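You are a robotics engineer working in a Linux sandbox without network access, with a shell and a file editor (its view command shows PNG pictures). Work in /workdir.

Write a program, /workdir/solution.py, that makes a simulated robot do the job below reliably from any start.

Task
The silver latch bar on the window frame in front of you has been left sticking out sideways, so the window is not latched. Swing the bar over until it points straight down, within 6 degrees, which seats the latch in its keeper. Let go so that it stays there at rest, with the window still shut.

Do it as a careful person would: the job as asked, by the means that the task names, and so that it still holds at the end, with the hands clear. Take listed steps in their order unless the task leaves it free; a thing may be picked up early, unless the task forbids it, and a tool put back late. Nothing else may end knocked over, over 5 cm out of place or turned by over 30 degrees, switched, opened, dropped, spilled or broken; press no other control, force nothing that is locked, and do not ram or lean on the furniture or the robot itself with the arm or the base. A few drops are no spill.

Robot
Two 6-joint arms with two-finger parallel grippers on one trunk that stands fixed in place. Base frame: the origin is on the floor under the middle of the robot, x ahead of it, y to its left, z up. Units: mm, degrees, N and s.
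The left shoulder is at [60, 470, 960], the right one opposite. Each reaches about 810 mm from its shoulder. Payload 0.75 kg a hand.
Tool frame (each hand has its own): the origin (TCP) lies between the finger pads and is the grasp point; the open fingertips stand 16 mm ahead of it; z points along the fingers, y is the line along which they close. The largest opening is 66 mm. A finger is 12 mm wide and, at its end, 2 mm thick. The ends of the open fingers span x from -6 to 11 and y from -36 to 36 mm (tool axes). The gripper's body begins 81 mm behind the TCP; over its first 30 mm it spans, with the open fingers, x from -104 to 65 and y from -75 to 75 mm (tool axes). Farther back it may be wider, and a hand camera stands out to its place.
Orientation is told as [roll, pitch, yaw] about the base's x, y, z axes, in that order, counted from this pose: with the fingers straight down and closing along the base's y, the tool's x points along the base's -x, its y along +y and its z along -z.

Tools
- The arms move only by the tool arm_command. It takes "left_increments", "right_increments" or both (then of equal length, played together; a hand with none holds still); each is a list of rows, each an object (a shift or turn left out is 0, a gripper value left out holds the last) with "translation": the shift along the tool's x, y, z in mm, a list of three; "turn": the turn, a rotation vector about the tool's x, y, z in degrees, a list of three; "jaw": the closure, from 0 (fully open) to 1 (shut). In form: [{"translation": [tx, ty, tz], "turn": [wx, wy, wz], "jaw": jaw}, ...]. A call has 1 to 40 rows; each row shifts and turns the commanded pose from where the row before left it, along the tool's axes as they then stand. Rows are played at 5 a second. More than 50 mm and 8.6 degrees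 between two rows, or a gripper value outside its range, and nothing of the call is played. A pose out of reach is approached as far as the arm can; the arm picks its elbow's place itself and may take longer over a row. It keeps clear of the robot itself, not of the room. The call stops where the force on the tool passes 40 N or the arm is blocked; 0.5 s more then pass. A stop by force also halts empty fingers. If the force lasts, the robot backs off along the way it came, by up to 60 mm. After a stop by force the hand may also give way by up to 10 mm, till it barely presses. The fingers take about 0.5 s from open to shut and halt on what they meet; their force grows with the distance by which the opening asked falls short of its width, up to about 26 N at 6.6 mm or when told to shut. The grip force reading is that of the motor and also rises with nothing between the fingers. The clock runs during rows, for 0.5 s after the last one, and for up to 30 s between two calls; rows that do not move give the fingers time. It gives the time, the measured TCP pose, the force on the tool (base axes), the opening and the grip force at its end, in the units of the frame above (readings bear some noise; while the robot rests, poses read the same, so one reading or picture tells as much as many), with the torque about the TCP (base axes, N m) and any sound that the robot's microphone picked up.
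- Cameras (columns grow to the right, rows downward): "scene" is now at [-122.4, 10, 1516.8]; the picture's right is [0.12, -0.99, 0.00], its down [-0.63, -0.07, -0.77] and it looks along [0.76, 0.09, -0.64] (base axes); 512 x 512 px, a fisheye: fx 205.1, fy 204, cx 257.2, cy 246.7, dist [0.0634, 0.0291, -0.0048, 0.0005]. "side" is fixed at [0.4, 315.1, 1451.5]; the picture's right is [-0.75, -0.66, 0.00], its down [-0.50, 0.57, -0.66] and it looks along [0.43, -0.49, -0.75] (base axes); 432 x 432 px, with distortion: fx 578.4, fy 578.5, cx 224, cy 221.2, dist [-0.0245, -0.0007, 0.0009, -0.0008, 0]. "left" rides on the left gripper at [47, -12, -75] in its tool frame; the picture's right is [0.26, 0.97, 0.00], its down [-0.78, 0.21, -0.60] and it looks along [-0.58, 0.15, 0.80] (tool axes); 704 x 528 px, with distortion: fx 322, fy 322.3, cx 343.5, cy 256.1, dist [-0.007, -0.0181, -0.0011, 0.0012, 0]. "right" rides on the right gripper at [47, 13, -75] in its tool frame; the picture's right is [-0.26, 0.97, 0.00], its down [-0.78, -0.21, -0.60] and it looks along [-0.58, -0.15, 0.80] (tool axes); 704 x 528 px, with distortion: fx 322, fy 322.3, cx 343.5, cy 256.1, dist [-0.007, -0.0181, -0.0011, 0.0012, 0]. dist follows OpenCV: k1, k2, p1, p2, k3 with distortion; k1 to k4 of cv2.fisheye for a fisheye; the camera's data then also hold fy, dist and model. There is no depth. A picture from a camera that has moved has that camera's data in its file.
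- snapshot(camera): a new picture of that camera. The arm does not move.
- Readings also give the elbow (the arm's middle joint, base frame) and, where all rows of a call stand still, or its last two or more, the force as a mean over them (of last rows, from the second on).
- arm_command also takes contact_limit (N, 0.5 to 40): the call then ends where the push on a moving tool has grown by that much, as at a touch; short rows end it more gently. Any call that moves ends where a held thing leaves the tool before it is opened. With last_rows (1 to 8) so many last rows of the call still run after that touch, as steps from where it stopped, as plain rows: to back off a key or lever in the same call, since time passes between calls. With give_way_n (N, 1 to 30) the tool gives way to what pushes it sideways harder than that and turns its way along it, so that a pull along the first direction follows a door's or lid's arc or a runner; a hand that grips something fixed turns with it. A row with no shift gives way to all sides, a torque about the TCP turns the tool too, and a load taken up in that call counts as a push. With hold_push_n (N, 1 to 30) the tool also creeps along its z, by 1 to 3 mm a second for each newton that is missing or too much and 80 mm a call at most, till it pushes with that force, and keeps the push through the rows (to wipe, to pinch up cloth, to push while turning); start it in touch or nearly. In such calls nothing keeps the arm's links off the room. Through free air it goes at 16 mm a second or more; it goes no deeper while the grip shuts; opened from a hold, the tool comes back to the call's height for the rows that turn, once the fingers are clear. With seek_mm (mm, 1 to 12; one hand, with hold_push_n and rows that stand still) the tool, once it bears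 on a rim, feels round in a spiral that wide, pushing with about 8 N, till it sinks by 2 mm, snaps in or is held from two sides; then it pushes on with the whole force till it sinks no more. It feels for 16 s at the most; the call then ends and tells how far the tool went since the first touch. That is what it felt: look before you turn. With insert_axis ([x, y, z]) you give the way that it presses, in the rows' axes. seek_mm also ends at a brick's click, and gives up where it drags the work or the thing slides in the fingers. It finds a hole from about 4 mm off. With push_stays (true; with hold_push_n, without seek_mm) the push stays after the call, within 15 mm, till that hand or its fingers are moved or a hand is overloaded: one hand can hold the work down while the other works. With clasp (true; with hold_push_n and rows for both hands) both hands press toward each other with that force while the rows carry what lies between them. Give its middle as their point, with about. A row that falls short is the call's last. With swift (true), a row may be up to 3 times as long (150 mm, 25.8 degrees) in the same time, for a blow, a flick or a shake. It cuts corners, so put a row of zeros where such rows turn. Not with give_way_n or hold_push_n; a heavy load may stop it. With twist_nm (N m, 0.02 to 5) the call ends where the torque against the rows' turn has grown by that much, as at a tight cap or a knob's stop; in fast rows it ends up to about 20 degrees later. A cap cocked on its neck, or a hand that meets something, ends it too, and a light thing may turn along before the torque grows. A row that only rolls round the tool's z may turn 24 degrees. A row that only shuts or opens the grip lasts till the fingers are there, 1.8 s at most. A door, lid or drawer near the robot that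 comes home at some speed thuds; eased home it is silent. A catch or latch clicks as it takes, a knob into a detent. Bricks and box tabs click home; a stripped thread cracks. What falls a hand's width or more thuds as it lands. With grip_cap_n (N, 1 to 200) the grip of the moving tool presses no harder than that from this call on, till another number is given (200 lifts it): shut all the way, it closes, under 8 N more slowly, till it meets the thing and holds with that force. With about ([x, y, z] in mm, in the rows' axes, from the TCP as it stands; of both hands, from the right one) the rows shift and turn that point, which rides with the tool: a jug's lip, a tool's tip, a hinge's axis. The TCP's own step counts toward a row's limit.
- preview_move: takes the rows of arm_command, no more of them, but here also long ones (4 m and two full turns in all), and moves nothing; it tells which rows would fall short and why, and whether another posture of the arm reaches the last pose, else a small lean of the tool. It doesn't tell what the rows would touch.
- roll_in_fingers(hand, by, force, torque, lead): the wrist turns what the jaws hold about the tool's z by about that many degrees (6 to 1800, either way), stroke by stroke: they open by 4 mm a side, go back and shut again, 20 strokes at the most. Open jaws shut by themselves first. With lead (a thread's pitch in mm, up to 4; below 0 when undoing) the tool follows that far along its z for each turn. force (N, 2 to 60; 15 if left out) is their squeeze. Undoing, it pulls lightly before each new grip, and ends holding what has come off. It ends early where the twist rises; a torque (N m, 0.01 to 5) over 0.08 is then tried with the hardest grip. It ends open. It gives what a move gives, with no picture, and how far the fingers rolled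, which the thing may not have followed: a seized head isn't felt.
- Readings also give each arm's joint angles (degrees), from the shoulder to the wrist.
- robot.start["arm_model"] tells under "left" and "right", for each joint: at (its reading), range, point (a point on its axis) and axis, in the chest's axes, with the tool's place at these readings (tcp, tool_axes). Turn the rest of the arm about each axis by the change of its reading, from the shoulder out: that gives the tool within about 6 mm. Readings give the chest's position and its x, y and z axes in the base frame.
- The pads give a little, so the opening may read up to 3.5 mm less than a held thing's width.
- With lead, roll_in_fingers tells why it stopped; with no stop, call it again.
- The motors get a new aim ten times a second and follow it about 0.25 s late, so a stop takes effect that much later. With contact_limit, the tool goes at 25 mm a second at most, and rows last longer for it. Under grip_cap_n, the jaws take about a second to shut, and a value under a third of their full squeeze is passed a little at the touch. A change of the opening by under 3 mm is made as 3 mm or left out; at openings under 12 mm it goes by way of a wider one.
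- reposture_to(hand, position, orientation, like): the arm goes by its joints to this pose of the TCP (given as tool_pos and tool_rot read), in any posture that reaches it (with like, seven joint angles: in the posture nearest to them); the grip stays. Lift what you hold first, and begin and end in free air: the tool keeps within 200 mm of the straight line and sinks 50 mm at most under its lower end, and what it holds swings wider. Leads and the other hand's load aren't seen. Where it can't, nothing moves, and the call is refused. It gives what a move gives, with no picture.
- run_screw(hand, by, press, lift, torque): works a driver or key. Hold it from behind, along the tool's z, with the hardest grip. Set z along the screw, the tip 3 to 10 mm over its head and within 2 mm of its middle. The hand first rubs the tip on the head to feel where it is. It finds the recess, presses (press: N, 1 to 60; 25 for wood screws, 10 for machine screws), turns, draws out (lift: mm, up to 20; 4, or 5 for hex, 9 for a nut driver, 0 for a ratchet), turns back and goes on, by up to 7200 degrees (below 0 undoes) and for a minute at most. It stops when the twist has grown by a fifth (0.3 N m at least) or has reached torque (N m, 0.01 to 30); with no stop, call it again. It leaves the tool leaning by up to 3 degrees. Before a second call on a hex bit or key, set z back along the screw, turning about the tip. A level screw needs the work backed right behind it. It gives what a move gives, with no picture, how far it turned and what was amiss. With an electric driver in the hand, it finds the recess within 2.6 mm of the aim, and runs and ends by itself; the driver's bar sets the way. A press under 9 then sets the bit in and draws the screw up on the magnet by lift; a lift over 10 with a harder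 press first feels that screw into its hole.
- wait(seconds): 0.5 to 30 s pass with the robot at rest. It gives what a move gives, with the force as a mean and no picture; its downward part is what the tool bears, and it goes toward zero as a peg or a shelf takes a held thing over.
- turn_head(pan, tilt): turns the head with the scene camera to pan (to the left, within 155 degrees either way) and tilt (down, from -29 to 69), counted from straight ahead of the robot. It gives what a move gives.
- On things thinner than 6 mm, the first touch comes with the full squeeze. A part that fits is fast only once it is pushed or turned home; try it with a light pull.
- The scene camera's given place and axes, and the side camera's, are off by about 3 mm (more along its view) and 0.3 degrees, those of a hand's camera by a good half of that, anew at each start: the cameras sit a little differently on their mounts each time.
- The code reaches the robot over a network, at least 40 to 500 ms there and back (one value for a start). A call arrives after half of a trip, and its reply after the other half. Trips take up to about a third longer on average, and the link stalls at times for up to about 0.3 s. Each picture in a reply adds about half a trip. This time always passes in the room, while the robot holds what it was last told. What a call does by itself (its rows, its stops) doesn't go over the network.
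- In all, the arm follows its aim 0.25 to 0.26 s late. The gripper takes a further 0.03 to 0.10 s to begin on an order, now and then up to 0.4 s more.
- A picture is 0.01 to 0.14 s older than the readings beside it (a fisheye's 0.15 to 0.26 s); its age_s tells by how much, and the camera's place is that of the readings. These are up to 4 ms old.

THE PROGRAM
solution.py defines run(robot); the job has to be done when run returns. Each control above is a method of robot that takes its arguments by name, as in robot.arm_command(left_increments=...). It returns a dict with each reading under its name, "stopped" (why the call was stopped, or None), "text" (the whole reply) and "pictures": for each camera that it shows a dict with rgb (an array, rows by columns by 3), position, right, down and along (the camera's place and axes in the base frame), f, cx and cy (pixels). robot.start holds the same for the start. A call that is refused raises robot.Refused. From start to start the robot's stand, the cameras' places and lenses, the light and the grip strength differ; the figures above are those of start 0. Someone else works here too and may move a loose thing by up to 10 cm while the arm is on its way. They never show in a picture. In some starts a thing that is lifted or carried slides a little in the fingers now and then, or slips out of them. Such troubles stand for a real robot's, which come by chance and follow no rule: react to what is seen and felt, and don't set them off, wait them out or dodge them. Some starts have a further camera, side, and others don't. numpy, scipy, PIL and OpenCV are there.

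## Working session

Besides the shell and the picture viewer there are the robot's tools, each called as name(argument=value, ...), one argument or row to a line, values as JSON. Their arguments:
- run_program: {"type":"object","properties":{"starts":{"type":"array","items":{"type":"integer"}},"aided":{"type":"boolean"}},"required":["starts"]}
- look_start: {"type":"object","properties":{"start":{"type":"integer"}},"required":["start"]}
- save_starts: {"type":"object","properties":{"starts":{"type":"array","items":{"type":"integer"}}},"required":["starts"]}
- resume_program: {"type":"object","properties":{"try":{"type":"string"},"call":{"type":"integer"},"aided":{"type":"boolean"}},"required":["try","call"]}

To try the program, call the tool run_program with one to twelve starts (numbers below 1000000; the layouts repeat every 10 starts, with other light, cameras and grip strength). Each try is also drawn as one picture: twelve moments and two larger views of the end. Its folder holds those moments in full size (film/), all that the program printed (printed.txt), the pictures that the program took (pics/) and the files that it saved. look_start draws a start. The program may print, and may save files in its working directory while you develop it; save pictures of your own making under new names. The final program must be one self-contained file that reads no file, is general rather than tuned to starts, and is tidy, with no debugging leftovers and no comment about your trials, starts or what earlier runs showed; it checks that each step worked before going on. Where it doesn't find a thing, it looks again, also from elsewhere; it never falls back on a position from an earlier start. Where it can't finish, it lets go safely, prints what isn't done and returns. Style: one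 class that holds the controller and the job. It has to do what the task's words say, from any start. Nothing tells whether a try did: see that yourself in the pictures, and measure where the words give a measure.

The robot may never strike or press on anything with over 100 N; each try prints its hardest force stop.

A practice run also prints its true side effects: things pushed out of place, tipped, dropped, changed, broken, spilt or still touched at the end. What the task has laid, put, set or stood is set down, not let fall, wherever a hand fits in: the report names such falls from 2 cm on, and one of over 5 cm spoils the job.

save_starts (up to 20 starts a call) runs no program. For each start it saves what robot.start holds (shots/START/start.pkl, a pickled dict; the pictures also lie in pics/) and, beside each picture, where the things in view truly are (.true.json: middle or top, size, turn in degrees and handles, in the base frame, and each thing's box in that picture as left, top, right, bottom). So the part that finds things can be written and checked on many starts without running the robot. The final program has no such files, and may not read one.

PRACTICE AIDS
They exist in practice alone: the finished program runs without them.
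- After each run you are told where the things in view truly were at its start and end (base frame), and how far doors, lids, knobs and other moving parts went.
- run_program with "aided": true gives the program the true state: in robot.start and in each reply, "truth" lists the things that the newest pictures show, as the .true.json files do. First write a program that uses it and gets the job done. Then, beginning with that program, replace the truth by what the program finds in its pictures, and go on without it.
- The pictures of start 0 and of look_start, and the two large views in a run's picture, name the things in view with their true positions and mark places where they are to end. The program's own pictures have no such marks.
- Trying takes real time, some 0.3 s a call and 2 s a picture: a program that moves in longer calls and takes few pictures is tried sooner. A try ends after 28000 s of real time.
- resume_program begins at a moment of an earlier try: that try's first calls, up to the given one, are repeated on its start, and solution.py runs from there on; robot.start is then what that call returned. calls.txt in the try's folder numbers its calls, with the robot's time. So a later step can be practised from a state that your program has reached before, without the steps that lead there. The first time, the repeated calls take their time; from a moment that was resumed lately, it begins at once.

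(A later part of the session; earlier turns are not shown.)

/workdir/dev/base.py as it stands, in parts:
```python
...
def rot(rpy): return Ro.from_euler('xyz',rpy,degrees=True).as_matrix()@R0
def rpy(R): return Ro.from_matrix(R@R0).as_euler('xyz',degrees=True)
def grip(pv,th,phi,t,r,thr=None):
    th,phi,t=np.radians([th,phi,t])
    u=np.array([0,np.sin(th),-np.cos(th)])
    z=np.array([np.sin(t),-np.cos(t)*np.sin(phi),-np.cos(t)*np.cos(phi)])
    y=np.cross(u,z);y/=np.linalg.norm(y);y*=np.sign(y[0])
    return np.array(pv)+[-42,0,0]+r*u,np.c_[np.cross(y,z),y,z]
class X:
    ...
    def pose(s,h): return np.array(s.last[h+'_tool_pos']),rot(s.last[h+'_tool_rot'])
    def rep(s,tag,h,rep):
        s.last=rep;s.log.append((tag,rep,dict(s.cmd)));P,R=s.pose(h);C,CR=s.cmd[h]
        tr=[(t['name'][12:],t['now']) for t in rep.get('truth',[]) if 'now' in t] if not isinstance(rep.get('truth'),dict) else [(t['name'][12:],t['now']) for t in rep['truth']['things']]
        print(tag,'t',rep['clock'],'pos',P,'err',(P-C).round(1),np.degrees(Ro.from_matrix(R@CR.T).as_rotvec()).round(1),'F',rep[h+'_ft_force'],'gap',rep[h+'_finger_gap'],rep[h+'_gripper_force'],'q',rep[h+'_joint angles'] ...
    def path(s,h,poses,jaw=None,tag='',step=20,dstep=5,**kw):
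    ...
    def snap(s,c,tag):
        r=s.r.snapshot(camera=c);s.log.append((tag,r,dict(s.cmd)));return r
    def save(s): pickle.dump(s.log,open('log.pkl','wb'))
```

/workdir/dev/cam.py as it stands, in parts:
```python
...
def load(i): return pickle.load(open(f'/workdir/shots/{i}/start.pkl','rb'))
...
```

```bash
cd /workdir/runs/002_start2; cat printed.txt | cut -c1-330 | grep -v '^left_\|^right_\|^chest\|^head' | head -60; ls . pics film; cat calls.txt | head -30
```

```text
[{'name': 'left window handle', 'centre': [329.0, -33.0, 768.0], 'handles': [[321.0, 6.0, 768.0]], 'moves': 'turns', 'axis': [1.0, 0.0, 0.0], 'pivot': [363.0, -74.0, 768.0], 'now': 90.0, 'shut_open': [0.0, 90.0]}, {'name': 'left window sash', 'centre': [405.0, 370.0, 1165.0], 'handles': [[321.0, 6.0, 768.0]], 'moves': 'turns', '
L look t 2.1 pos [191.4 138.6 995.8] err [ 1.4 -1.4 -4.2] [1.  0.2 0.4] F [6.2, -15.4, 3.3] gap 66.0 0.1 q [68.4, 1.3, 0.0, 100.8, -0.1, 78.8, 33.8] stop None [] [('handle', 90.0), ('sash', 0.0)]
clock: 2.1
left joints allow a turn about the tool's z of: [200.0, -140.0]
L zero t 3.0 pos [191.2 139.1 995. ] err [ 1.2 -0.9 -5. ] [0.7 0.1 0.2] F [6.0, -14.5, 3.2] gap 66.0 0.0 q [68.4, 1.1, 0.0, 101.2, -0.1, 78.4, 33.6] stop None [] [('handle', 90.0), ('sash', 0.0)]
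L zero t 4.0 pos [191.1 139.3 994.9] err [ 1.1 -0.7 -5.1] [0.7 0.1 0.2] F [5.8, -13.6, 2.6] gap 66.0 0.1 q [68.4, 1.1, 0.0, 101.2, -0.1, 78.4, 33.6] stop None [] [('handle', 90.0), ('sash', 0.0)]
R look t 7.1 pos [ 190.1 -233.3  998.8] err [ 0.1 -3.3 -1.2] [ 0.1 -0.5 -0.6] F [-5.5, -9.9, -6.7] gap 66.0 0.1 q [61.5, -15.6, 0.0, 118.4, -0.4, 76.9, 17.2] stop None [] [('handle', 90.0), ('sash', 0.0)]
clock: 8.4
clock: 11.7
repost t 11.7 pos [274.7 126.5 885.7] err [ 0.1  0.1 -0.1] [0.1 0.1 0.3] F [1.2, -3.3, 8.1] gap 66.0 0.0 q [51.9, 4.6, 0.0, 142.4, -32.8, -23.4, -13.7] stop None [] [('handle', 90.0), ('sash', 0.0)]
L zero t 12.7 pos [274.2 126.7 884.7] err [-0.4  0.3 -1.1] [0.2 0.1 0.1] F [0.1, -2.6, 5.8] gap 66.0 0.0 q [51.9, 4.7, 0.0, 142.4, -33.0, -23.5, -13.7] stop None [] [('handle', 90.0), ('sash', 0.0)]
100 t 14.3 pos [287.4  94.6 821.4] err [-2.7  5.7 -5.2] [0.8 0.7 0.2] F [-4.9, 9.2, 8.2] gap 66.0 0.0 q [53.9, 21.5, 0.0, 135.6, -21.2, -31.3, -24.7] stop None [] [('handle', 90.0), ('sash', 0.0)]
50 t 15.6 pos [303.5  56.7 793.2] err [-2.   5.2 -4.1] [0.3 0.6 0.3] F [-4.7, 10.5, 7.0] gap 66.0 0.1 q [55.5, 30.6, 0.0, 126.4, -19.0, -31.3, -25.6] stop None [] [('handle', 90.0)]
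0 t 17.5 pos [318.7  19.2 763.3] err [-2.3  5.2 -4.7] [0.4 0.5 0.2] F [-6.9, 11.1, 7.5] gap 66.0 0.1 q [56.8, 39.3, 0.0, 116.1, -17.7, -29.6, -25.8] stop None [] [('handle', 90.0)]
close t 19.5 pos [316.6  18.4 761.1] err [-4.4  4.4 -6.9] [ 0.8  0.6 -0.3] F [-8.6, 12.7, 7.5] gap 15.2 33.6 q [57.0, 39.5, 0.0, 115.9, -18.3, -29.2, -25.5] stop None [] [('handle', 90.0)]
clock: 19.5
left joints allow a turn about the tool's z of: [40.0, -200.0]
th 80 t 21.0 pos [317.5  16.4 752.3] err [-6.5  3.7 -0.4] [ 1.1 -0.8 -1.5] F [-15.6, 22.4, 21.3] gap 14.2 32.6 q [56.6, 42.1, 0.0, 115.5, -18.4, -33.7, -22.3] stop None [] [('handle', 86.0)]
th 70 t 22.5 pos [317.7  13.  736.6] err [-6.3  4.3 -1.3] [ 1.6 -1.  -1.6] F [-13.2, 20.8, 21.2] gap 13.5 33.1 q [56.5, 45.8, 0.0, 114.0, -17.9, -37.6, -19.0] stop None [] [('handle', 77.1)]
th 60 t 24.0 pos [318.1   7.3 720.8] err [-5.9  5.1 -3.2] [ 1.6 -1.3 -1.8] F [-12.1, 19.4, 19.7] gap 13.2 32.8 q [56.6, 49.8, 0.0, 112.0, -17.3, -41.7, -16.2] stop None [] [('handle', 68.1)]
th 50 t 25.6 pos [318.5  -0.9 706.6] err [-5.5  5.7 -4.8] [ 1.9 -1.6 -1.9] F [-11.9, 20.5, 19.3] gap 12.5 32.9 q [56.9, 53.7, 0.0, 109.2, -16.9, -44.6, -13.4] stop None [] [('handle', 59.3)]
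th 40 t 27.1 pos [318.8 -10.3 694.1] err [-5.2  7.1 -6.5] [ 2.4 -2.  -1.9] F [-11.0, 20.9, 18.2] gap 12.2 32.5 q [57.5, 57.3, 0.0, 106.1, -15.9, -46.8, -11.0] stop None [] [('handle', 51.1)]
th 30 t 28.6 pos [319.2 -21.6 682.4] err [-4.8  8.4 -9.4] [ 2.8 -2.1 -1.9] F [-10.0, 22.8, 18.6] gap 11.9 33.4 q [58.1, 60.7, 0.0, 102.3, -15.6, -48.2, -7.9] stop None [] [('handle', 42.5)]
th 20 t 30.4 pos [319.8 -33.6 673.6] err [ -4.2  10.3 -11.7] [ 3.  -2.4 -1.7] F [-10.2, 23.1, 16.9] gap 11.6 33.5 q [58.8, 63.9, 0.0, 98.6, -14.9, -49.5, -5.3] stop None [] [('handle', 34.9)]
th 10 t 31.9 pos [320.4 -46.7 666.3] err [ -3.6  12.  -15. ] [ 3.4 -2.6 -1.5] F [-9.2, 24.1, 17.5] gap 11.6 33.1 q [59.6, 66.7, 0.0, 94.6, -13.9, -50.2, -2.4] stop None [] [('handle', 27.2)]
th 0 t 33.4 pos [320.9 -59.5 661.4] err [ -3.1  14.5 -18.6] [ 3.9 -2.6 -1.2] F [-9.3, 25.5, 16.3] gap 11.9 33.5 q [60.4, 69.2, 0.0, 90.7, -13.1, -50.3, 0.8] stop None [] [('handle', 20.1)]
th -10 t 35.0 pos [321.3 -71.2 658.7] err [ -2.7  18.1 -22.6] [ 4.6 -2.7 -1.2] F [-11.4, 28.3, 12.5] gap 12.2 33.2 q [61.0, 71.1, 0.0, 87.3, -12.7, -50.3, 4.1] stop None [] [('handle', 14.1)]
th -20 t 35.9 pos [321.3 -71.4 658.7] err [ -2.7  32.7 -26.6] [ 7.7 -5.5 -1.8] F [-7.8, 24.1, 10.9] gap 12.2 32.3 q [61.1, 71.1, 0.0, 87.2, -12.5, -50.3, 4.1] stop None [] [('handle', 14.0)]
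clock: 35.9
left hand out of reach, approached as far as the arm can: row 1 (row 1: joint 2 at its end (1 is at the shoulder); short by 4.0 mm and 1.0 degrees)
left joints allow a turn about the tool's z of: [180.0, -160.0]
.:
calls.txt
film
film.png
log.pkl
pics
printed.txt
solution.py

film:
00_0s.png
01_7s.png
02_7s.png
03_9s.png
04_14s.png
05_14s.png
06_19s.png
07_19s.png
08_26s.png
09_32s.png
10_32s.png
11_36s.png

pics:
000_left.json
000_left.png
000_right.json
000_right.png
000_scene.json
000_scene.png
000_side.json
000_side.png
007_scene.json
007_scene.png
1 2.1 s arm_command
2 3.0 s arm_command
3 4.0 s arm_command
4 7.1 s arm_command
5 8.4 s turn_head
6 8.7 s snapshot
7 11.7 s reposture_to
8 12.7 s arm_command
9 14.3 s arm_command
10 15.6 s arm_command
11 17.5 s arm_command
12 19.5 s arm_command
13 21.0 s arm_command
14 22.5 s arm_command
15 24.0 s arm_command
16 25.6 s arm_command
17 27.1 s arm_command
18 28.6 s arm_command
19 30.4 s arm_command
20 31.9 s arm_command
21 33.4 s arm_command
22 35.0 s arm_command
23 35.9 s arm_command
```

View /workdir/runs/002_start2/film.png

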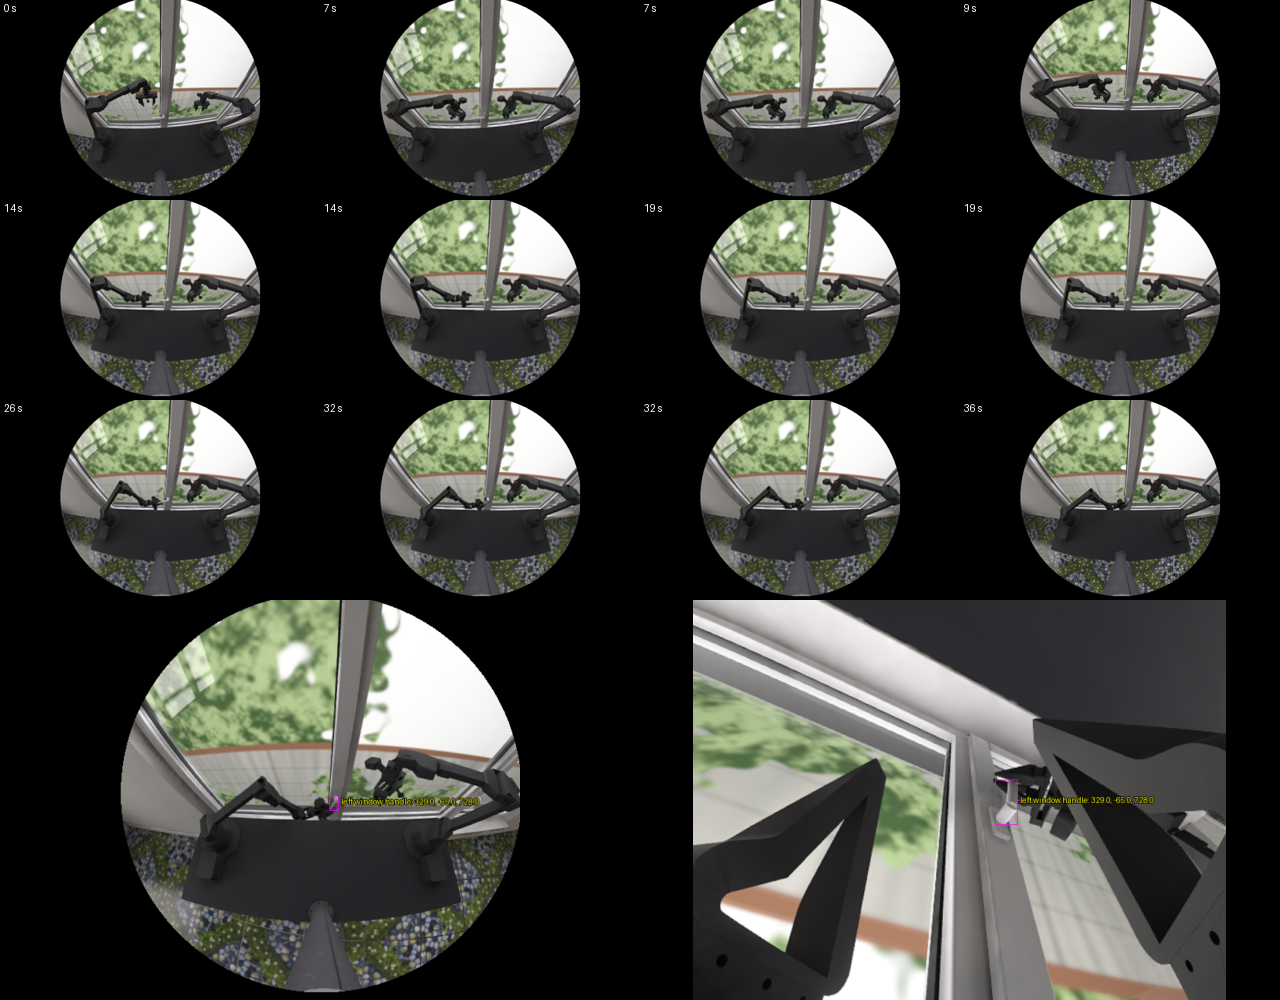

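```bash
cd /workdir; cat dev/base.py > solution.py; cat >> solution.py <<'E'
def run(robot):
    x=X(robot)
    T=robot.start['truth']
    pv=np.array([t for t in T if 'handle' in t['name']][0]['pivot'])
    def ang(): return [t['now'] for t in x.last['truth'] if 'handle' in t['name']]
    try:
        x.path('left',[(np.array([190,150,960.]),rot([0,0,-55]))],tag='L look')
        x.path('right',[(np.array([190,-230,960.]),rot([0,0,55]))],tag='R look')
        r=robot.turn_head(pan=0,tilt=55)
        x.snap('scene','scene');x.snap('left','Llook');x.snap('right','Rlook')
        RR=92
        G,R=grip(pv,90,48,18,RR)
        S=G-150*R[:,2]+[0,0,20]
        x.cmd['left']=(S,R)
        r=robot.reposture_to(hand='left',position=S.tolist(),orientation=rpy(R).tolist(),like=[50,25,0,130,-15,-30,-25])
        x.rep('repost','left',r);x.snap('left','150')
        x.path('left',[(G-90*R[:,2],R)],tag='90');x.snap('left','90')
        x.path('left',[(G-45*R[:,2],R)],tag='45');x.snap('left','45')
        off=x.cmd['left'][0]-x.pose('left')[0]
        x.path('left',[(G+off,R)],tag='0',step=10);x.snap('left','0')
        x.path('left',[(G+off,R)]*4,jaw=1,tag='close');x.snap('left','close')
        dr=off[1];lead=0
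        for th in range(80,-41,-10):
            phi=48+12*min(1,(90-th)/90)
            P=x.pose('left')[0]-pv;rm=np.hypot(P[1],P[2]);am=np.degrees(np.arctan2(P[1],-P[2]))
            dr+=0.8*(RR-rm)
            print('   r %.1f a %.1f dr %.1f'%(rm,am,dr))
            Pc,_=grip(pv+[3,0,0],th,phi,18,RR+dr);_,Rc=grip(pv,max(0,min(90,th+10)),phi,18,RR)
            a0=ang()
            x.path('left',[(Pc,Rc)],tag='th %d'%th,step=5,dstep=2)
            if th%30==0: x.snap('left','th%d'%th)
            if x.last['stopped']: print(x.last['text']);break
            if a0 and a0[0]<1: break
        x.snap('left','end');x.snap('right','endR')
        P,R=x.pose('left')
        x.path('left',[(P,R)],tag='relax',step=5)
        x.path('left',[(P,R)]*3,tag='open',jaw=0.45);x.snap('left','open')
        x.path('left',[(P-50*R[:,2],R)],tag='back');x.snap('left','back50')
        x.path('left',[(P-110*R[:,2],R)],tag='back',jaw=0);x.snap('left','back110')
        x.path('left',[(P-150*R[:,2]+[0,0,50],R)],tag='back',jaw=0);x.snap('left','back150')
        x.snap('right','doneR');x.snap('scene','doneS')
    finally: x.save()
E
```

```text
(no output)
```

run_program(
  starts=[0,1,2],
  aided=true,
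)

```text
start 0: the program ran to its end; ended at 36 s after 37 calls; force stops 2, the hardest at 40 N; side effects: none; picture: runs/003_start0/film.png
truly, at the start (base frame, mm): left window handle middle [379.0, -33.0, 768.0], turned to 90.0 degrees (shut 0.0, open 90.0); left window sash middle [455.0, 370.0, 1165.0], turned to 0.0 degrees (shut 0.0, open 80.0)
truly, at the end (base frame, mm): left window handle middle [374.0, -35.0, 753.0], turned to 69.2 degrees (shut 0.0, open 90.0)
truly, parts that move: left window handle turns from 0 (shut) to 90 (open) degrees: 90 at the start, 68.3 to 90 on the way, 69.2 at the end; left window sash turns from 0 (shut) to 80 (open) degrees: 0 at the start, 0 to 0 on the way, 0 at the end
, -5.9] stop None [] [('handle', 68.6)]
   r 92.4 a 48.2 dr 5.8
th 30 t 27.0 pos [394.6 -11.9 697.7] err [20.6 13.2 14.4] [ 1.6 -5.1 -1.1] F [5.6, -4.5, -4.5] gap 4.1 26.2 q [50.7, 57.7, 0.0, 95.4, -24.9, -33.1, -7.1] stop stopped in row 4 (left hand): the force on the tool passed its limit at 40 N (the readings are from after the stop); the commanded pose is now the measured one [] [('handle', 68.3)]
clock: 27.0
left_tool_pos: [394.6, -11.9, 697.7]
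left_tool_rot: [29.0, -53.2, -101.1]
left_ft_force: [5.6, -4.5, -4.5]
left_wrist_torque: [0.25, 0.0, -0.63]
left_finger_gap: 4.1
left_gripper_force: 26.2
left_joint angles: [50.7, 57.7, 0.0, 95.4, -24.9, -33.1, -7.1]
left_elbow: [241.0, 249.2, 1070.0]
right_tool_pos: [191.5, -230.3, 957.3]
right_tool_rot: [-0.1, 0.4, 54.7]
right_ft_force: [-0.7, -4.2, -2.1]
right_wrist_torque: [0.28, -0.08, -0.01]
right_finger_gap: 66.0
right_gripper_force: 0.2
right_joint angles: [61.3, -12.1, 0.0, 123.4, -0.1, 69.2, 6.6]
right_elbow: [58.0, -473.9, 1265.9]
left joints allow a turn about the tool's z of: [170.0, -180.0]
chest position: [-0.1, 0.0, 959.9]
chest axes: [[1.0, -0.0001, 0.0001], [0.0001, 1.0, -0.0001], [-0.0001, 0.0001, 1.0]]
head pan, tilt: [0.0, 55.0]
stops so far: 1, the hardest at 40 N
stopped in row 4 (left hand): the force on the tool passed its limit at 40 N (the readings are from after the stop); the commanded pose is now the measured one
relax t 29.6 pos [395.1 -10.7 699.3] err [0.5 1.2 1.6] [ 1.1 -2.3 -1.5] F [2.2, -2.1, -1.9] gap 3.7 25.6 q [50.6, 57.4, 0.0, 95.7, -25.1, -32.9, -9.9] stop stopped in row 6 (left hand): the force on the tool passed its limit at 40 N (the readings are from after the stop); the commanded pose is now the measured one [] [('handle', 69.2)]
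open t 31.1 pos [395.5 -10.6 699.3] err [0.9 1.3 1.6] [ 1.  -2.1 -1.2] F [1.3, -1.6, -0.6] gap 36.0 0.1 q [50.6, 57.4, 0.0, 95.7, -24.9, -32.9, -9.8] stop None [] [('handle', 69.2)]
back t 32.5 pos [373.1  29.2 712.4] err [ -4.5   2.1 -11.5] [ 1.7 -1.1 -1.1] F [6.7, -9.5, -13.8] gap 36.0 0.1 q [49.3, 51.3, 0.0, 107.9, -24.0, -37.7, -12.0] stop None [] [('handle', 69.2)]
back t 34.1 pos [354.7  74.4 745.3] err [ -2.4   0.4 -10. ] [ 1.6 -1.  -1.2] F [6.5, -8.9, -14.3] gap 66.0 0.0 q [46.6, 42.6, 0.0, 120.9, -25.4, -42.1, -13.6] stop None [] [('handle', 69.2)]
back t 35.7 pos [340.3 104.1 819.5] err [-3.2 -1.1 -6.8] [ 1.  -1.5 -1.3] F [5.8, -8.0, -13.2] gap 66.0 0.0 q [44.6, 26.2, 0.0, 131.6, -31.1, -38.0, -8.8] stop None [] [('handle', 69.2)]

start 1: the program ran to its end; ended at 53 s after 45 calls; force stops 0; side effects: none; picture: runs/003_start1/film.png
truly, at the start (base frame, mm): left window handle middle [329.0, 17.0, 768.0], turned to 90.0 degrees (shut 0.0, open 90.0); left window sash middle [405.0, 420.0, 1165.0], turned to 0.0 degrees (shut 0.0, open 80.0)
truly, at the end (base frame, mm): left window handle middle [327.0, -25.0, 727.0], turned to 0.0 degrees (shut 0.0, open 90.0)
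truly, parts that move: left window handle turns from 0 (shut) to 90 (open) degrees: 90 at the start, -0 to 90 on the way, 0 at the end; left window sash turns from 0 (shut) to 80 (open) degrees: 0 at the start, 0 to 0 on the way, 0 at the end
27.6 q [52.5, 50.8, 0.0, 115.1, -17.8, -46.1, -12.4] stop None [] [('handle', 42.6)]
   r 84.1 a 48.1 dr 20.2
th 30 t 30.5 pos [337.5  25.8 694.7] err [13.5 -6.3 23.9] [-2.5 -1.5  1.1] F [-4.6, 13.5, 30.4] gap 14.1 27.7 q [53.4, 55.0, 0.0, 110.9, -16.5, -47.1, -9.6] stop None [] [('handle', 33.8)]
   r 88.6 a 34.2 dr 22.9
th 20 t 32.6 pos [340.9  14.3 681. ] err [16.9 -1.  21. ] [-1.9 -2.4  1.4] F [-2.1, 17.8, 29.2] gap 12.0 28.3 q [54.3, 58.5, 0.0, 107.0, -14.8, -47.6, -8.0] stop None [] [('handle', 28.6)]
   r 95.1 a 23.8 dr 20.5
th 10 t 34.2 pos [342.   -1.3 673. ] err [18.   3.2 15.8] [-1.5 -1.6  1.6] F [-2.3, 19.8, 26.5] gap 11.4 28.3 q [55.4, 60.9, 0.0, 102.9, -14.4, -46.5, -3.7] stop None [] [('handle', 18.6)]
   r 97.7 a 13.4 dr 15.9
th 0 t 35.7 pos [342.9 -16.6 668.8] err [18.9  7.4  8.7] [-0.8 -1.1  1.7] F [-3.1, 22.1, 23.5] gap 11.1 27.8 q [56.4, 62.5, 0.0, 99.2, -13.7, -44.9, 0.2] stop None [] [('handle', 9.6)]
   r 99.5 a 4.3 dr 10.0
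th -10 t 37.7 pos [343.5 -27.5 667.2] err [19.5 14.2 -0.4] [ 0.7 -0.8  2.1] F [-2.4, 26.4, 19.7] gap 11.1 28.1 q [57.5, 62.8, 0.0, 96.7, -12.5, -41.0, 3.8] stop None [] [('handle', 3.5)]
   r 100.9 a -2.0 dr 2.9
th -20 t 39.3 pos [344.2 -34.1 666.1] err [ 20.2  22.3 -12.8] [1.7 0.6 2.9] F [-1.0, 29.3, 15.3] gap 10.8 27.4 q [58.1, 62.8, 0.0, 95.0, -11.9, -37.9, 5.0] stop None [] [('handle', -0.0)]
   r 102.4 a -5.7 dr -5.5
th -30 t 40.8 pos [344.8 -36.1 664.3] err [ 20.8  31.2 -28.7] [3.2 1.3 3.3] F [1.5, 28.7, 3.9] gap 10.2 28.5 q [58.4, 62.5, 0.0, 94.2, -11.5, -35.0, 5.3] stop None [] [('handle', -0.0)]
relax t 44.8 pos [345.6 -36.3 664.3] err [ 0.8 -0.2  0. ] [-0.1 -0.  -0.1] F [2.1, -1.2, 7.9] gap 10.2 28.1 q [58.3, 62.6, 0.0, 94.0, -11.7, -35.2, 5.4] stop None [] [('handle', 0.0)]
open t 46.3 pos [344.5 -34.8 661.1] err [-0.3  1.3 -3.2] [ 0.2  0.1 -0.1] F [2.2, -2.9, 4.4] gap 36.0 0.1 q [58.3, 62.9, 0.0, 94.1, -11.6, -35.1, 5.3] stop None [] [('handle', 0.0)]
back t 48.1 pos [320.3  10.5 667.9] err [ -7.3   7.8 -22.8] [ 2.   1.4 -0.3] F [5.3, -9.6, -14.2] gap 36.0 0.1 q [57.7, 57.7, 0.0, 107.0, -11.3, -40.6, 4.1] stop None [] [('handle', 0.0)]
back t 49.8 pos [301.9  54.7 701.8] err [ -5.1   5.4 -20.6] [ 1.9  1.2 -0.1] F [4.9, -8.8, -14.1] gap 66.0 0.0 q [56.3, 49.5, 0.0, 120.9, -11.6, -46.5, 2.7] stop None [] [('handle', 0.0)]
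back t 51.8 pos [293.2  83.7 777.3] err [ -0.    3.4 -16.3] [1.5 0.6 0.1] F [8.1, -8.9, -14.4] gap 66.0 0.1 q [54.8, 33.2, 0.0, 132.8, -13.7, -42.8, 3.9] stop None [] [('handle', 0.0)]

start 2: the program ran to its end; ended at 53 s after 46 calls; force stops 0; side effects: none; picture: runs/003_start2/film.png
truly, at the start (base frame, mm): left window handle middle [329.0, -33.0, 768.0], turned to 90.0 degrees (shut 0.0, open 90.0); left window sash middle [405.0, 370.0, 1165.0], turned to 0.0 degrees (shut 0.0, open 80.0)
truly, at the end (base frame, mm): left window handle middle [327.0, -67.0, 727.0], turned to 9.9 degrees (shut 0.0, open 90.0)
truly, parts that move: left window handle turns from 0 (shut) to 90 (open) degrees: 90 at the start, 9.9 to 90 on the way, 9.9 at the end; left window sash turns from 0 (shut) to 80 (open) degrees: 0 at the start, 0 to 0 on the way, 0 at the end
, -14.4, -36.6, -8.8] stop None [] [('handle', 38.2)]
   r 95.9 a 31.4 dr -0.9
th 20 t 30.8 pos [318.1 -36.4 678.1] err [-5.9  6.5 -4.3] [ 1.6 -0.8 -1.7] F [-12.8, 25.4, 19.7] gap 12.5 32.7 q [60.1, 59.3, 0.0, 98.7, -13.8, -36.3, -6.0] stop None [] [('handle', 29.8)]
   r 97.4 a 22.7 dr -5.3
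th 10 t 32.3 pos [318.6 -49.5 671.6] err [ -5.4   9.4 -11. ] [ 2.2 -0.8 -1.6] F [-12.9, 26.7, 18.3] gap 12.2 33.3 q [60.9, 61.5, 0.0, 95.2, -13.2, -35.6, -2.8] stop None [] [('handle', 22.0)]
   r 99.5 a 14.3 dr -11.3
th 0 t 33.9 pos [319.1 -59.  668.2] err [ -4.9  15.  -19.1] [ 3.3 -1.2 -1.5] F [-12.1, 28.7, 14.2] gap 12.2 33.1 q [61.5, 62.8, 0.0, 92.5, -12.3, -34.6, -0.4] stop None [] [('handle', 16.4)]
   r 100.9 a 8.5 dr -18.4
th -10 t 35.7 pos [320.  -64.8 666.9] err [ -4.   22.  -28.6] [ 4.9 -1.5 -1.5] F [-12.0, 30.1, 9.4] gap 12.5 32.9 q [62.1, 63.0, 0.0, 90.7, -11.6, -31.6, 2.4] stop None [] [('handle', 13.1)]
   r 101.5 a 5.2 dr -26.0
th -20 t 37.1 pos [320.5 -68.4 666. ] err [ -3.5  28.2 -40. ] [ 5.8 -0.6 -1.3] F [-11.6, 33.0, 5.5] gap 12.5 32.9 q [62.3, 63.1, 0.0, 89.5, -11.8, -29.3, 3.4] stop None [] [('handle', 11.2)]
   r 102.2 a 3.1 dr -34.2
th -30 t 38.4 pos [320.6 -70.7 665.1] err [ -3.4  32.2 -52.8] [ 6.5 -0.2 -1.1] F [-6.8, 25.2, -0.4] gap 12.2 33.0 q [62.5, 63.1, 0.0, 88.7, -11.8, -27.7, 3.8] stop None [] [('handle', 10.0)]
   r 103.0 a 1.8 dr -42.9
th -40 t 40.1 pos [320.3 -70.9 664.9] err [ -3.7  34.7 -65.5] [ 7.   0.1 -1.1] F [1.7, 8.7, -16.3] gap 12.2 33.2 q [62.5, 63.0, 0.0, 88.6, -11.8, -26.7, 4.0] stop None [] [('handle', 9.9)]
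relax t 44.5 pos [319.8 -70.6 665.5] err [-0.5  0.3  0.6] [ 0.2 -0.4 -0.4] F [0.5, -3.1, 7.6] gap 11.9 32.8 q [62.6, 62.8, 0.0, 88.7, -11.9, -26.7, 3.4] stop None [] [('handle', 9.9)]
open t 46.4 pos [319.1 -70.7 665.4] err [-1.2  0.2  0.5] [ 0.2 -0.5 -0.8] F [-1.0, 0.6, 0.1] gap 36.0 0.0 q [62.5, 62.8, 0.0, 88.7, -12.6, -26.7, 3.8] stop None [] [('handle', 9.9)]
back t 48.1 pos [299.2 -20.9 667.9] err [ -6.4  11.8 -25.7] [ 2.4  1.5 -0.3] F [5.8, -12.0, -14.9] gap 36.0 0.1 q [61.7, 57.4, 0.0, 102.2, -12.0, -32.1, 3.1] stop None [] [('handle', 9.9)]
back t 49.8 pos [283.4  22.5 706.7] err [ -4.6   9.3 -21.3] [ 2.2  1.3 -0.3] F [6.1, -10.1, -13.0] gap 66.0 0.1 q [60.6, 47.8, 0.0, 116.5, -12.0, -37.0, 1.8] stop None [] [('handle', 9.9)]
back t 51.6 pos [275.3  44.1 769.7] err [ -1.    0.3 -31.2] [ 1.7  0.9 -0.5] F [4.8, -8.3, -14.8] gap 66.0 0.1 q [59.9, 34.7, 0.0, 126.0, -14.0, -34.2, 3.2] stop None [] [('handle', 9.9)]
```

```bash
cd /workdir/runs; for s in 0 1; do echo "=== $s"; grep -v '^left_\|^right_\|^chest\|^head\|^   r' 003_start$s/printed.txt | cut -c1-230 | head -14; done
cat > ../dev/sheet.py <<'E'
import pickle,sys,numpy as np,cv2
log=pickle.load(open(sys.argv[1]+'/log.pkl','rb'));want=sys.argv[2].split(',');sc=float(sys.argv[3]) if len(sys.argv)>3 else 1
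ims=[]
for tag,r,c in log:
    for cn,p in r['pictures'].items():
        if tag in want or want==['all']:
            im=np.zeros((528,704,3),np.uint8);a=p['rgb'];im[:a.shape[0],:a.shape[1]]=a
            cv2.putText(im,tag,(5,520),0,.8,(255,0,0),2);ims.append(cv2.resize(im,None,fx=sc,fy=sc,interpolation=cv2.INTER_AREA))
n=3 if sc>.6 else 4
while len(ims)%n: ims.append(ims[0]*0)
cv2.imwrite('/workdir/dev/sheet.png',np.vstack([np.hstack(ims[i:i+n]) for i in range(0,len(ims),n)])[:,:,::-1])
E
python3 ../dev/sheet.py 003_start0 Llook,Rlook,150,90,45,0,close,th60,end 0.8
```

```text
=== 0
L look t 3.0 pos [193.1 150.3 955.6] err [ 3.1  0.3 -4.4] [1.  0.3 0.5] F [6.5, -15.5, 1.1] gap 66.0 0.0 q [67.5, 1.7, 0.0, 108.3, -0.2, 71.1, 13.1] stop None [] [('handle', 90.0), ('sash', 0.0)]
R look t 5.8 pos [ 192.6 -228.7  958. ] err [ 2.6  1.3 -2. ] [-0.5  0.2 -0.5] F [7.8, 11.4, 1.9] gap 66.0 0.0 q [61.3, -11.8, 0.0, 122.9, 0.0, 69.5, 6.7] stop None [] [('handle', 90.0), ('sash', 0.0)]
repost t 10.4 pos [325.  123.6 883.7] err [ 0.4 -0.4  0.2] [ 0.3 -0.2  0.4] F [-0.6, -3.9, 5.5] gap 66.0 0.1 q [45.6, 8.6, 0.0, 133.3, -56.4, -18.5, 6.8] stop None [] [('handle', 90.0), ('sash', 0.0)]
90 t 12.1 pos [340.9  87.6 818.3] err [-2.3  6.  -7. ] [0.9 0.5 0. ] F [-6.8, 8.3, 6.1] gap 66.0 0.0 q [47.9, 24.5, 0.0, 125.6, -38.9, -22.5, -10.1] stop None [] [('handle', 90.0)]
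45 t 13.5 pos [354.4  54.2 790.8] err [-2.7  4.4 -5.8] [ 0.6  0.5 -0.1] F [-6.9, 10.5, 7.3] gap 66.0 0.1 q [49.7, 32.7, 0.0, 117.4, -35.5, -22.3, -12.0] stop None [] [('handle', 90.0)]
0 t 15.3 pos [372.   19.4 766.9] err [-1.7  5.8 -6.9] [ 0.7  0.4 -0. ] F [-7.8, 10.4, 7.1] gap 66.0 0.1 q [51.1, 40.4, 0.0, 107.3, -36.2, -20.1, -10.1] stop None [] [('handle', 90.0)]
close t 17.6 pos [375.9  18.2 768.5] err [ 2.2  4.6 -5.3] [0.5 0.3 0.7] F [-0.9, 5.8, 6.6] gap 13.6 26.1 q [51.0, 40.5, 0.0, 106.8, -35.5, -19.6, -10.2] stop None [] [('handle', 90.0)]
th 80 t 19.4 pos [382.4  15.6 763.8] err [ 8.4  3.5 11. ] [-0.9 -0.1  1.3] F [-6.9, 16.7, 20.5] gap 13.3 25.9 q [50.3, 42.4, 0.0, 106.2, -32.2, -23.5, -13.9] stop None [] [('handle', 89.3)]
th 70 t 21.0 pos [384.9  11.8 753.7] err [10.9  1.9 16.2] [-1.3 -0.9  1. ] F [-5.6, 14.5, 22.5] gap 11.2 26.1 q [50.2, 45.0, 0.0, 105.1, -29.6, -26.5, -11.9] stop None [] [('handle', 87.7)]
th 60 t 22.4 pos [385.1   8.2 738.9] err [11.1  1.4 17.5] [-1.4 -1.2  1. ] F [-3.6, 14.4, 22.8] gap 9.9 26.2 q [50.3, 48.1, 0.0, 103.9, -27.0, -29.6, -10.4] stop None [] [('handle', 81.8)]
th 50 t 24.0 pos [385.6   2.  718.4] err [11.6  1.6 12.8] [-1.  -0.7  1. ] F [-3.6, 13.9, 21.8] gap 8.8 26.3 q [50.5, 52.3, 0.0, 101.1, -26.3, -31.6, -7.2] stop None [] [('handle', 70.1)]
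th 40 t 25.5 pos [389.7  -5.1 706.4] err [15.7  5.8 13.6] [-0.5 -1.8  0.8] F [-5.0, 23.5, 27.5] gap 6.8 25.9 q [50.6, 55.3, 0.0, 98.3, -25.2, -32.9, -5.9] stop None [] [('handle', 68.6)]
th 30 t 27.0 pos [394.6 -11.9 697.7] err [20.6 13.2 14.4] [ 1.6 -5.1 -1.1] F [5.6, -4.5, -4.5] gap 4.1 26.2 q [50.7, 57.7, 0.0, 95.4, -24.9, -33.1, -7.1] stop stopped in row 4 (left hand): the force on the tool passed its limit at
clock: 27.0
=== 1
L look t 2.9 pos [192.5 149.3 955.3] err [ 2.5 -0.7 -4.7] [0.7 0.2 0.6] F [6.7, -15.0, 2.4] gap 66.0 0.1 q [67.6, 1.6, 0.0, 108.5, 0.0, 70.7, 13.2] stop None [] [('handle', 90.0), ('sash', 0.0)]
R look t 6.3 pos [ 190.9 -229.7  956.9] err [ 0.9  0.3 -3.1] [-0.5  0.2 -0.4] F [5.6, 8.7, -0.6] gap 66.0 0.1 q [61.4, -12.0, 0.0, 123.3, 0.0, 69.2, 6.8] stop None [] [('handle', 90.0), ('sash', 0.0)]
repost t 11.6 pos [272.5 174.7 874.3] err [-2.1  0.7 -9.2] [ 1.5  1.  -0.2] F [8.8, -10.5, -5.7] gap 66.0 0.0 q [45.7, 0.1, 0.0, 147.7, -48.4, -21.2, -2.0] stop None [] [('handle', 90.0), ('sash', 0.0)]
90 t 13.6 pos [290.9 136.7 821.6] err [-2.3  5.1 -3.7] [1.1 0.6 0.1] F [-6.4, 9.0, 7.2] gap 66.0 0.1 q [48.9, 17.0, 0.0, 140.7, -28.5, -28.5, -20.6] stop None [] [('handle', 90.0)]
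45 t 15.4 pos [305.6 106.9 791.6] err [-1.5  7.1 -5. ] [1.1 0.7 0.1] F [-6.0, 8.5, 8.5] gap 66.0 0.1 q [50.5, 26.1, 0.0, 133.3, -24.6, -29.7, -23.2] stop None [] [('handle', 90.0)]
0 t 17.5 pos [319.5  65.1 767.9] err [-3.   4.2 -5.1] [0.8 0.6 0.1] F [-5.7, 10.7, 7.6] gap 66.0 0.1 q [53.2, 34.1, 0.0, 123.5, -21.7, -28.0, -23.6] stop None [] [('handle', 90.0)]
close t 19.9 pos [325.8  64.  770.7] err [ 3.3  3.1 -2.3] [ 0.2 -0.   0.7] F [0.3, 7.0, 4.9] gap 16.8 28.1 q [52.7, 34.2, 0.0, 123.0, -21.1, -28.3, -24.2] stop None [] [('handle', 89.9)]
th 80 t 22.0 pos [332.   63.8 766.2] err [ 8.   1.1 13.5] [-1.  -1.1  0.5] F [-9.4, 18.2, 25.9] gap 16.8 28.3 q [51.6, 36.3, 0.0, 122.8, -20.9, -33.1, -26.3] stop None [] [('handle', 87.1)]
th 70 t 23.6 pos [332.3  61.2 751.3] err [ 8.3 -0.7 14.6] [-1.2 -1.6  0.6] F [-6.5, 18.1, 27.0] gap 16.8 27.2 q [51.5, 39.9, 0.0, 121.9, -19.7, -37.2, -22.9] stop None [] [('handle', 76.1)]
th 60 t 25.2 pos [333.5  56.4 737.5] err [ 9.5 -2.4 17.3] [-1.8 -1.7  0.6] F [-7.7, 15.6, 27.7] gap 16.8 27.3 q [51.6, 43.6, 0.0, 120.3, -18.8, -41.0, -19.4] stop None [] [('handle', 65.3)]
th 50 t 27.2 pos [334.3  48.5 723.5] err [10.3 -4.4 20. ] [-2.1 -1.2  0.8] F [-6.6, 15.0, 29.7] gap 16.8 28.3 q [52.0, 47.2, 0.0, 117.9, -18.5, -43.5, -15.5] stop None [] [('handle', 53.6)]
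th 40 t 28.8 pos [335.4  38.6 711.8] err [11.4 -5.5 24.9] [-2.7 -1.4  0.8] F [-6.4, 14.8, 33.3] gap 16.8 27.6 q [52.5, 50.8, 0.0, 115.1, -17.8, -46.1, -12.4] stop None [] [('handle', 42.6)]
th 30 t 30.5 pos [337.5  25.8 694.7] err [13.5 -6.3 23.9] [-2.5 -1.5  1.1] F [-4.6, 13.5, 30.4] gap 14.1 27.7 q [53.4, 55.0, 0.0, 110.9, -16.5, -47.1, -9.6] stop None [] [('handle', 33.8)]
th 20 t 32.6 pos [340.9  14.3 681. ] err [16.9 -1.  21. ] [-1.9 -2.4  1.4] F [-2.1, 17.8, 29.2] gap 12.0 28.3 q [54.3, 58.5, 0.0, 107.0, -14.8, -47.6, -8.0] stop None [] [('handle', 28.6)]
```

View /workdir/dev/sheet.png

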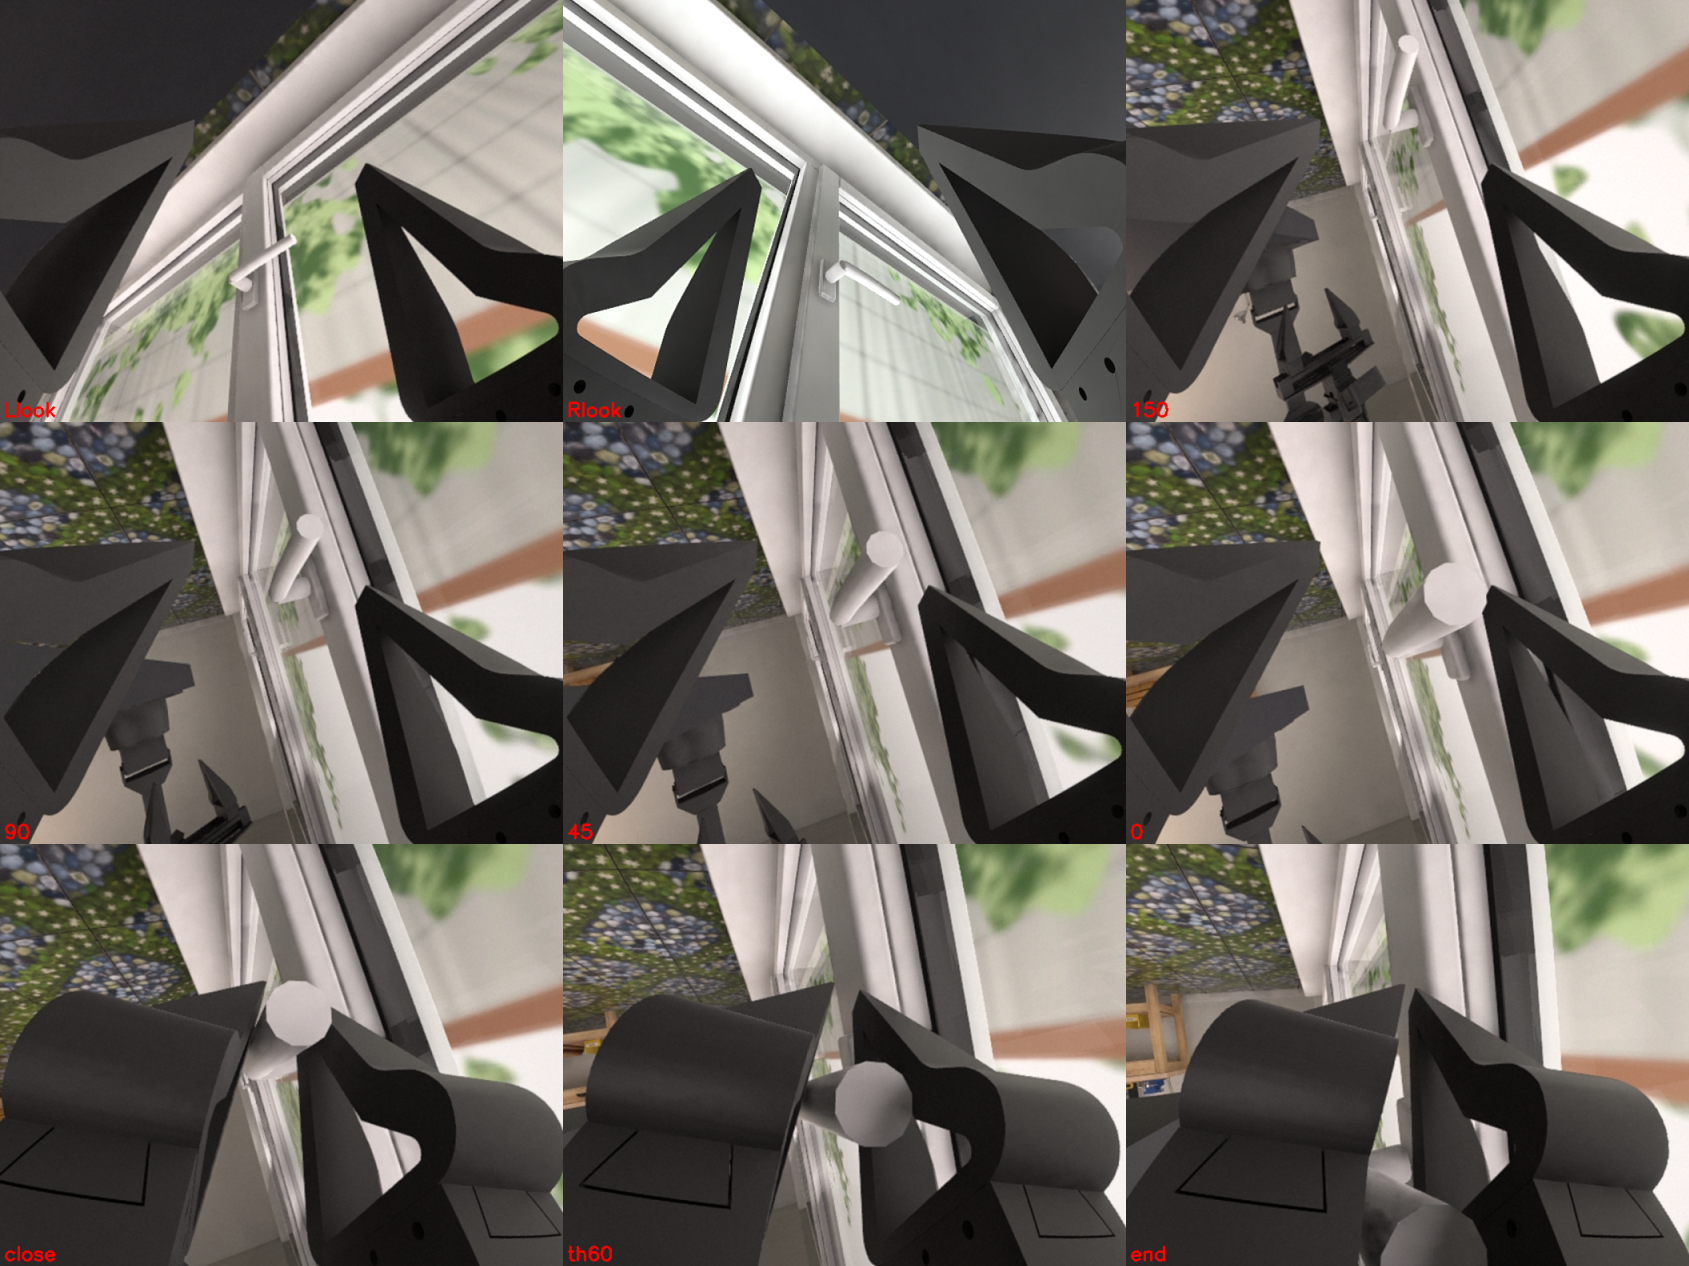

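```bash
cd /workdir/runs; python3 ../dev/sheet.py 003_start1 45,close,th60,th30,end,endR,open,back50,back110,back150,doneR,doneS 0.8
```

```text
(no output)
```

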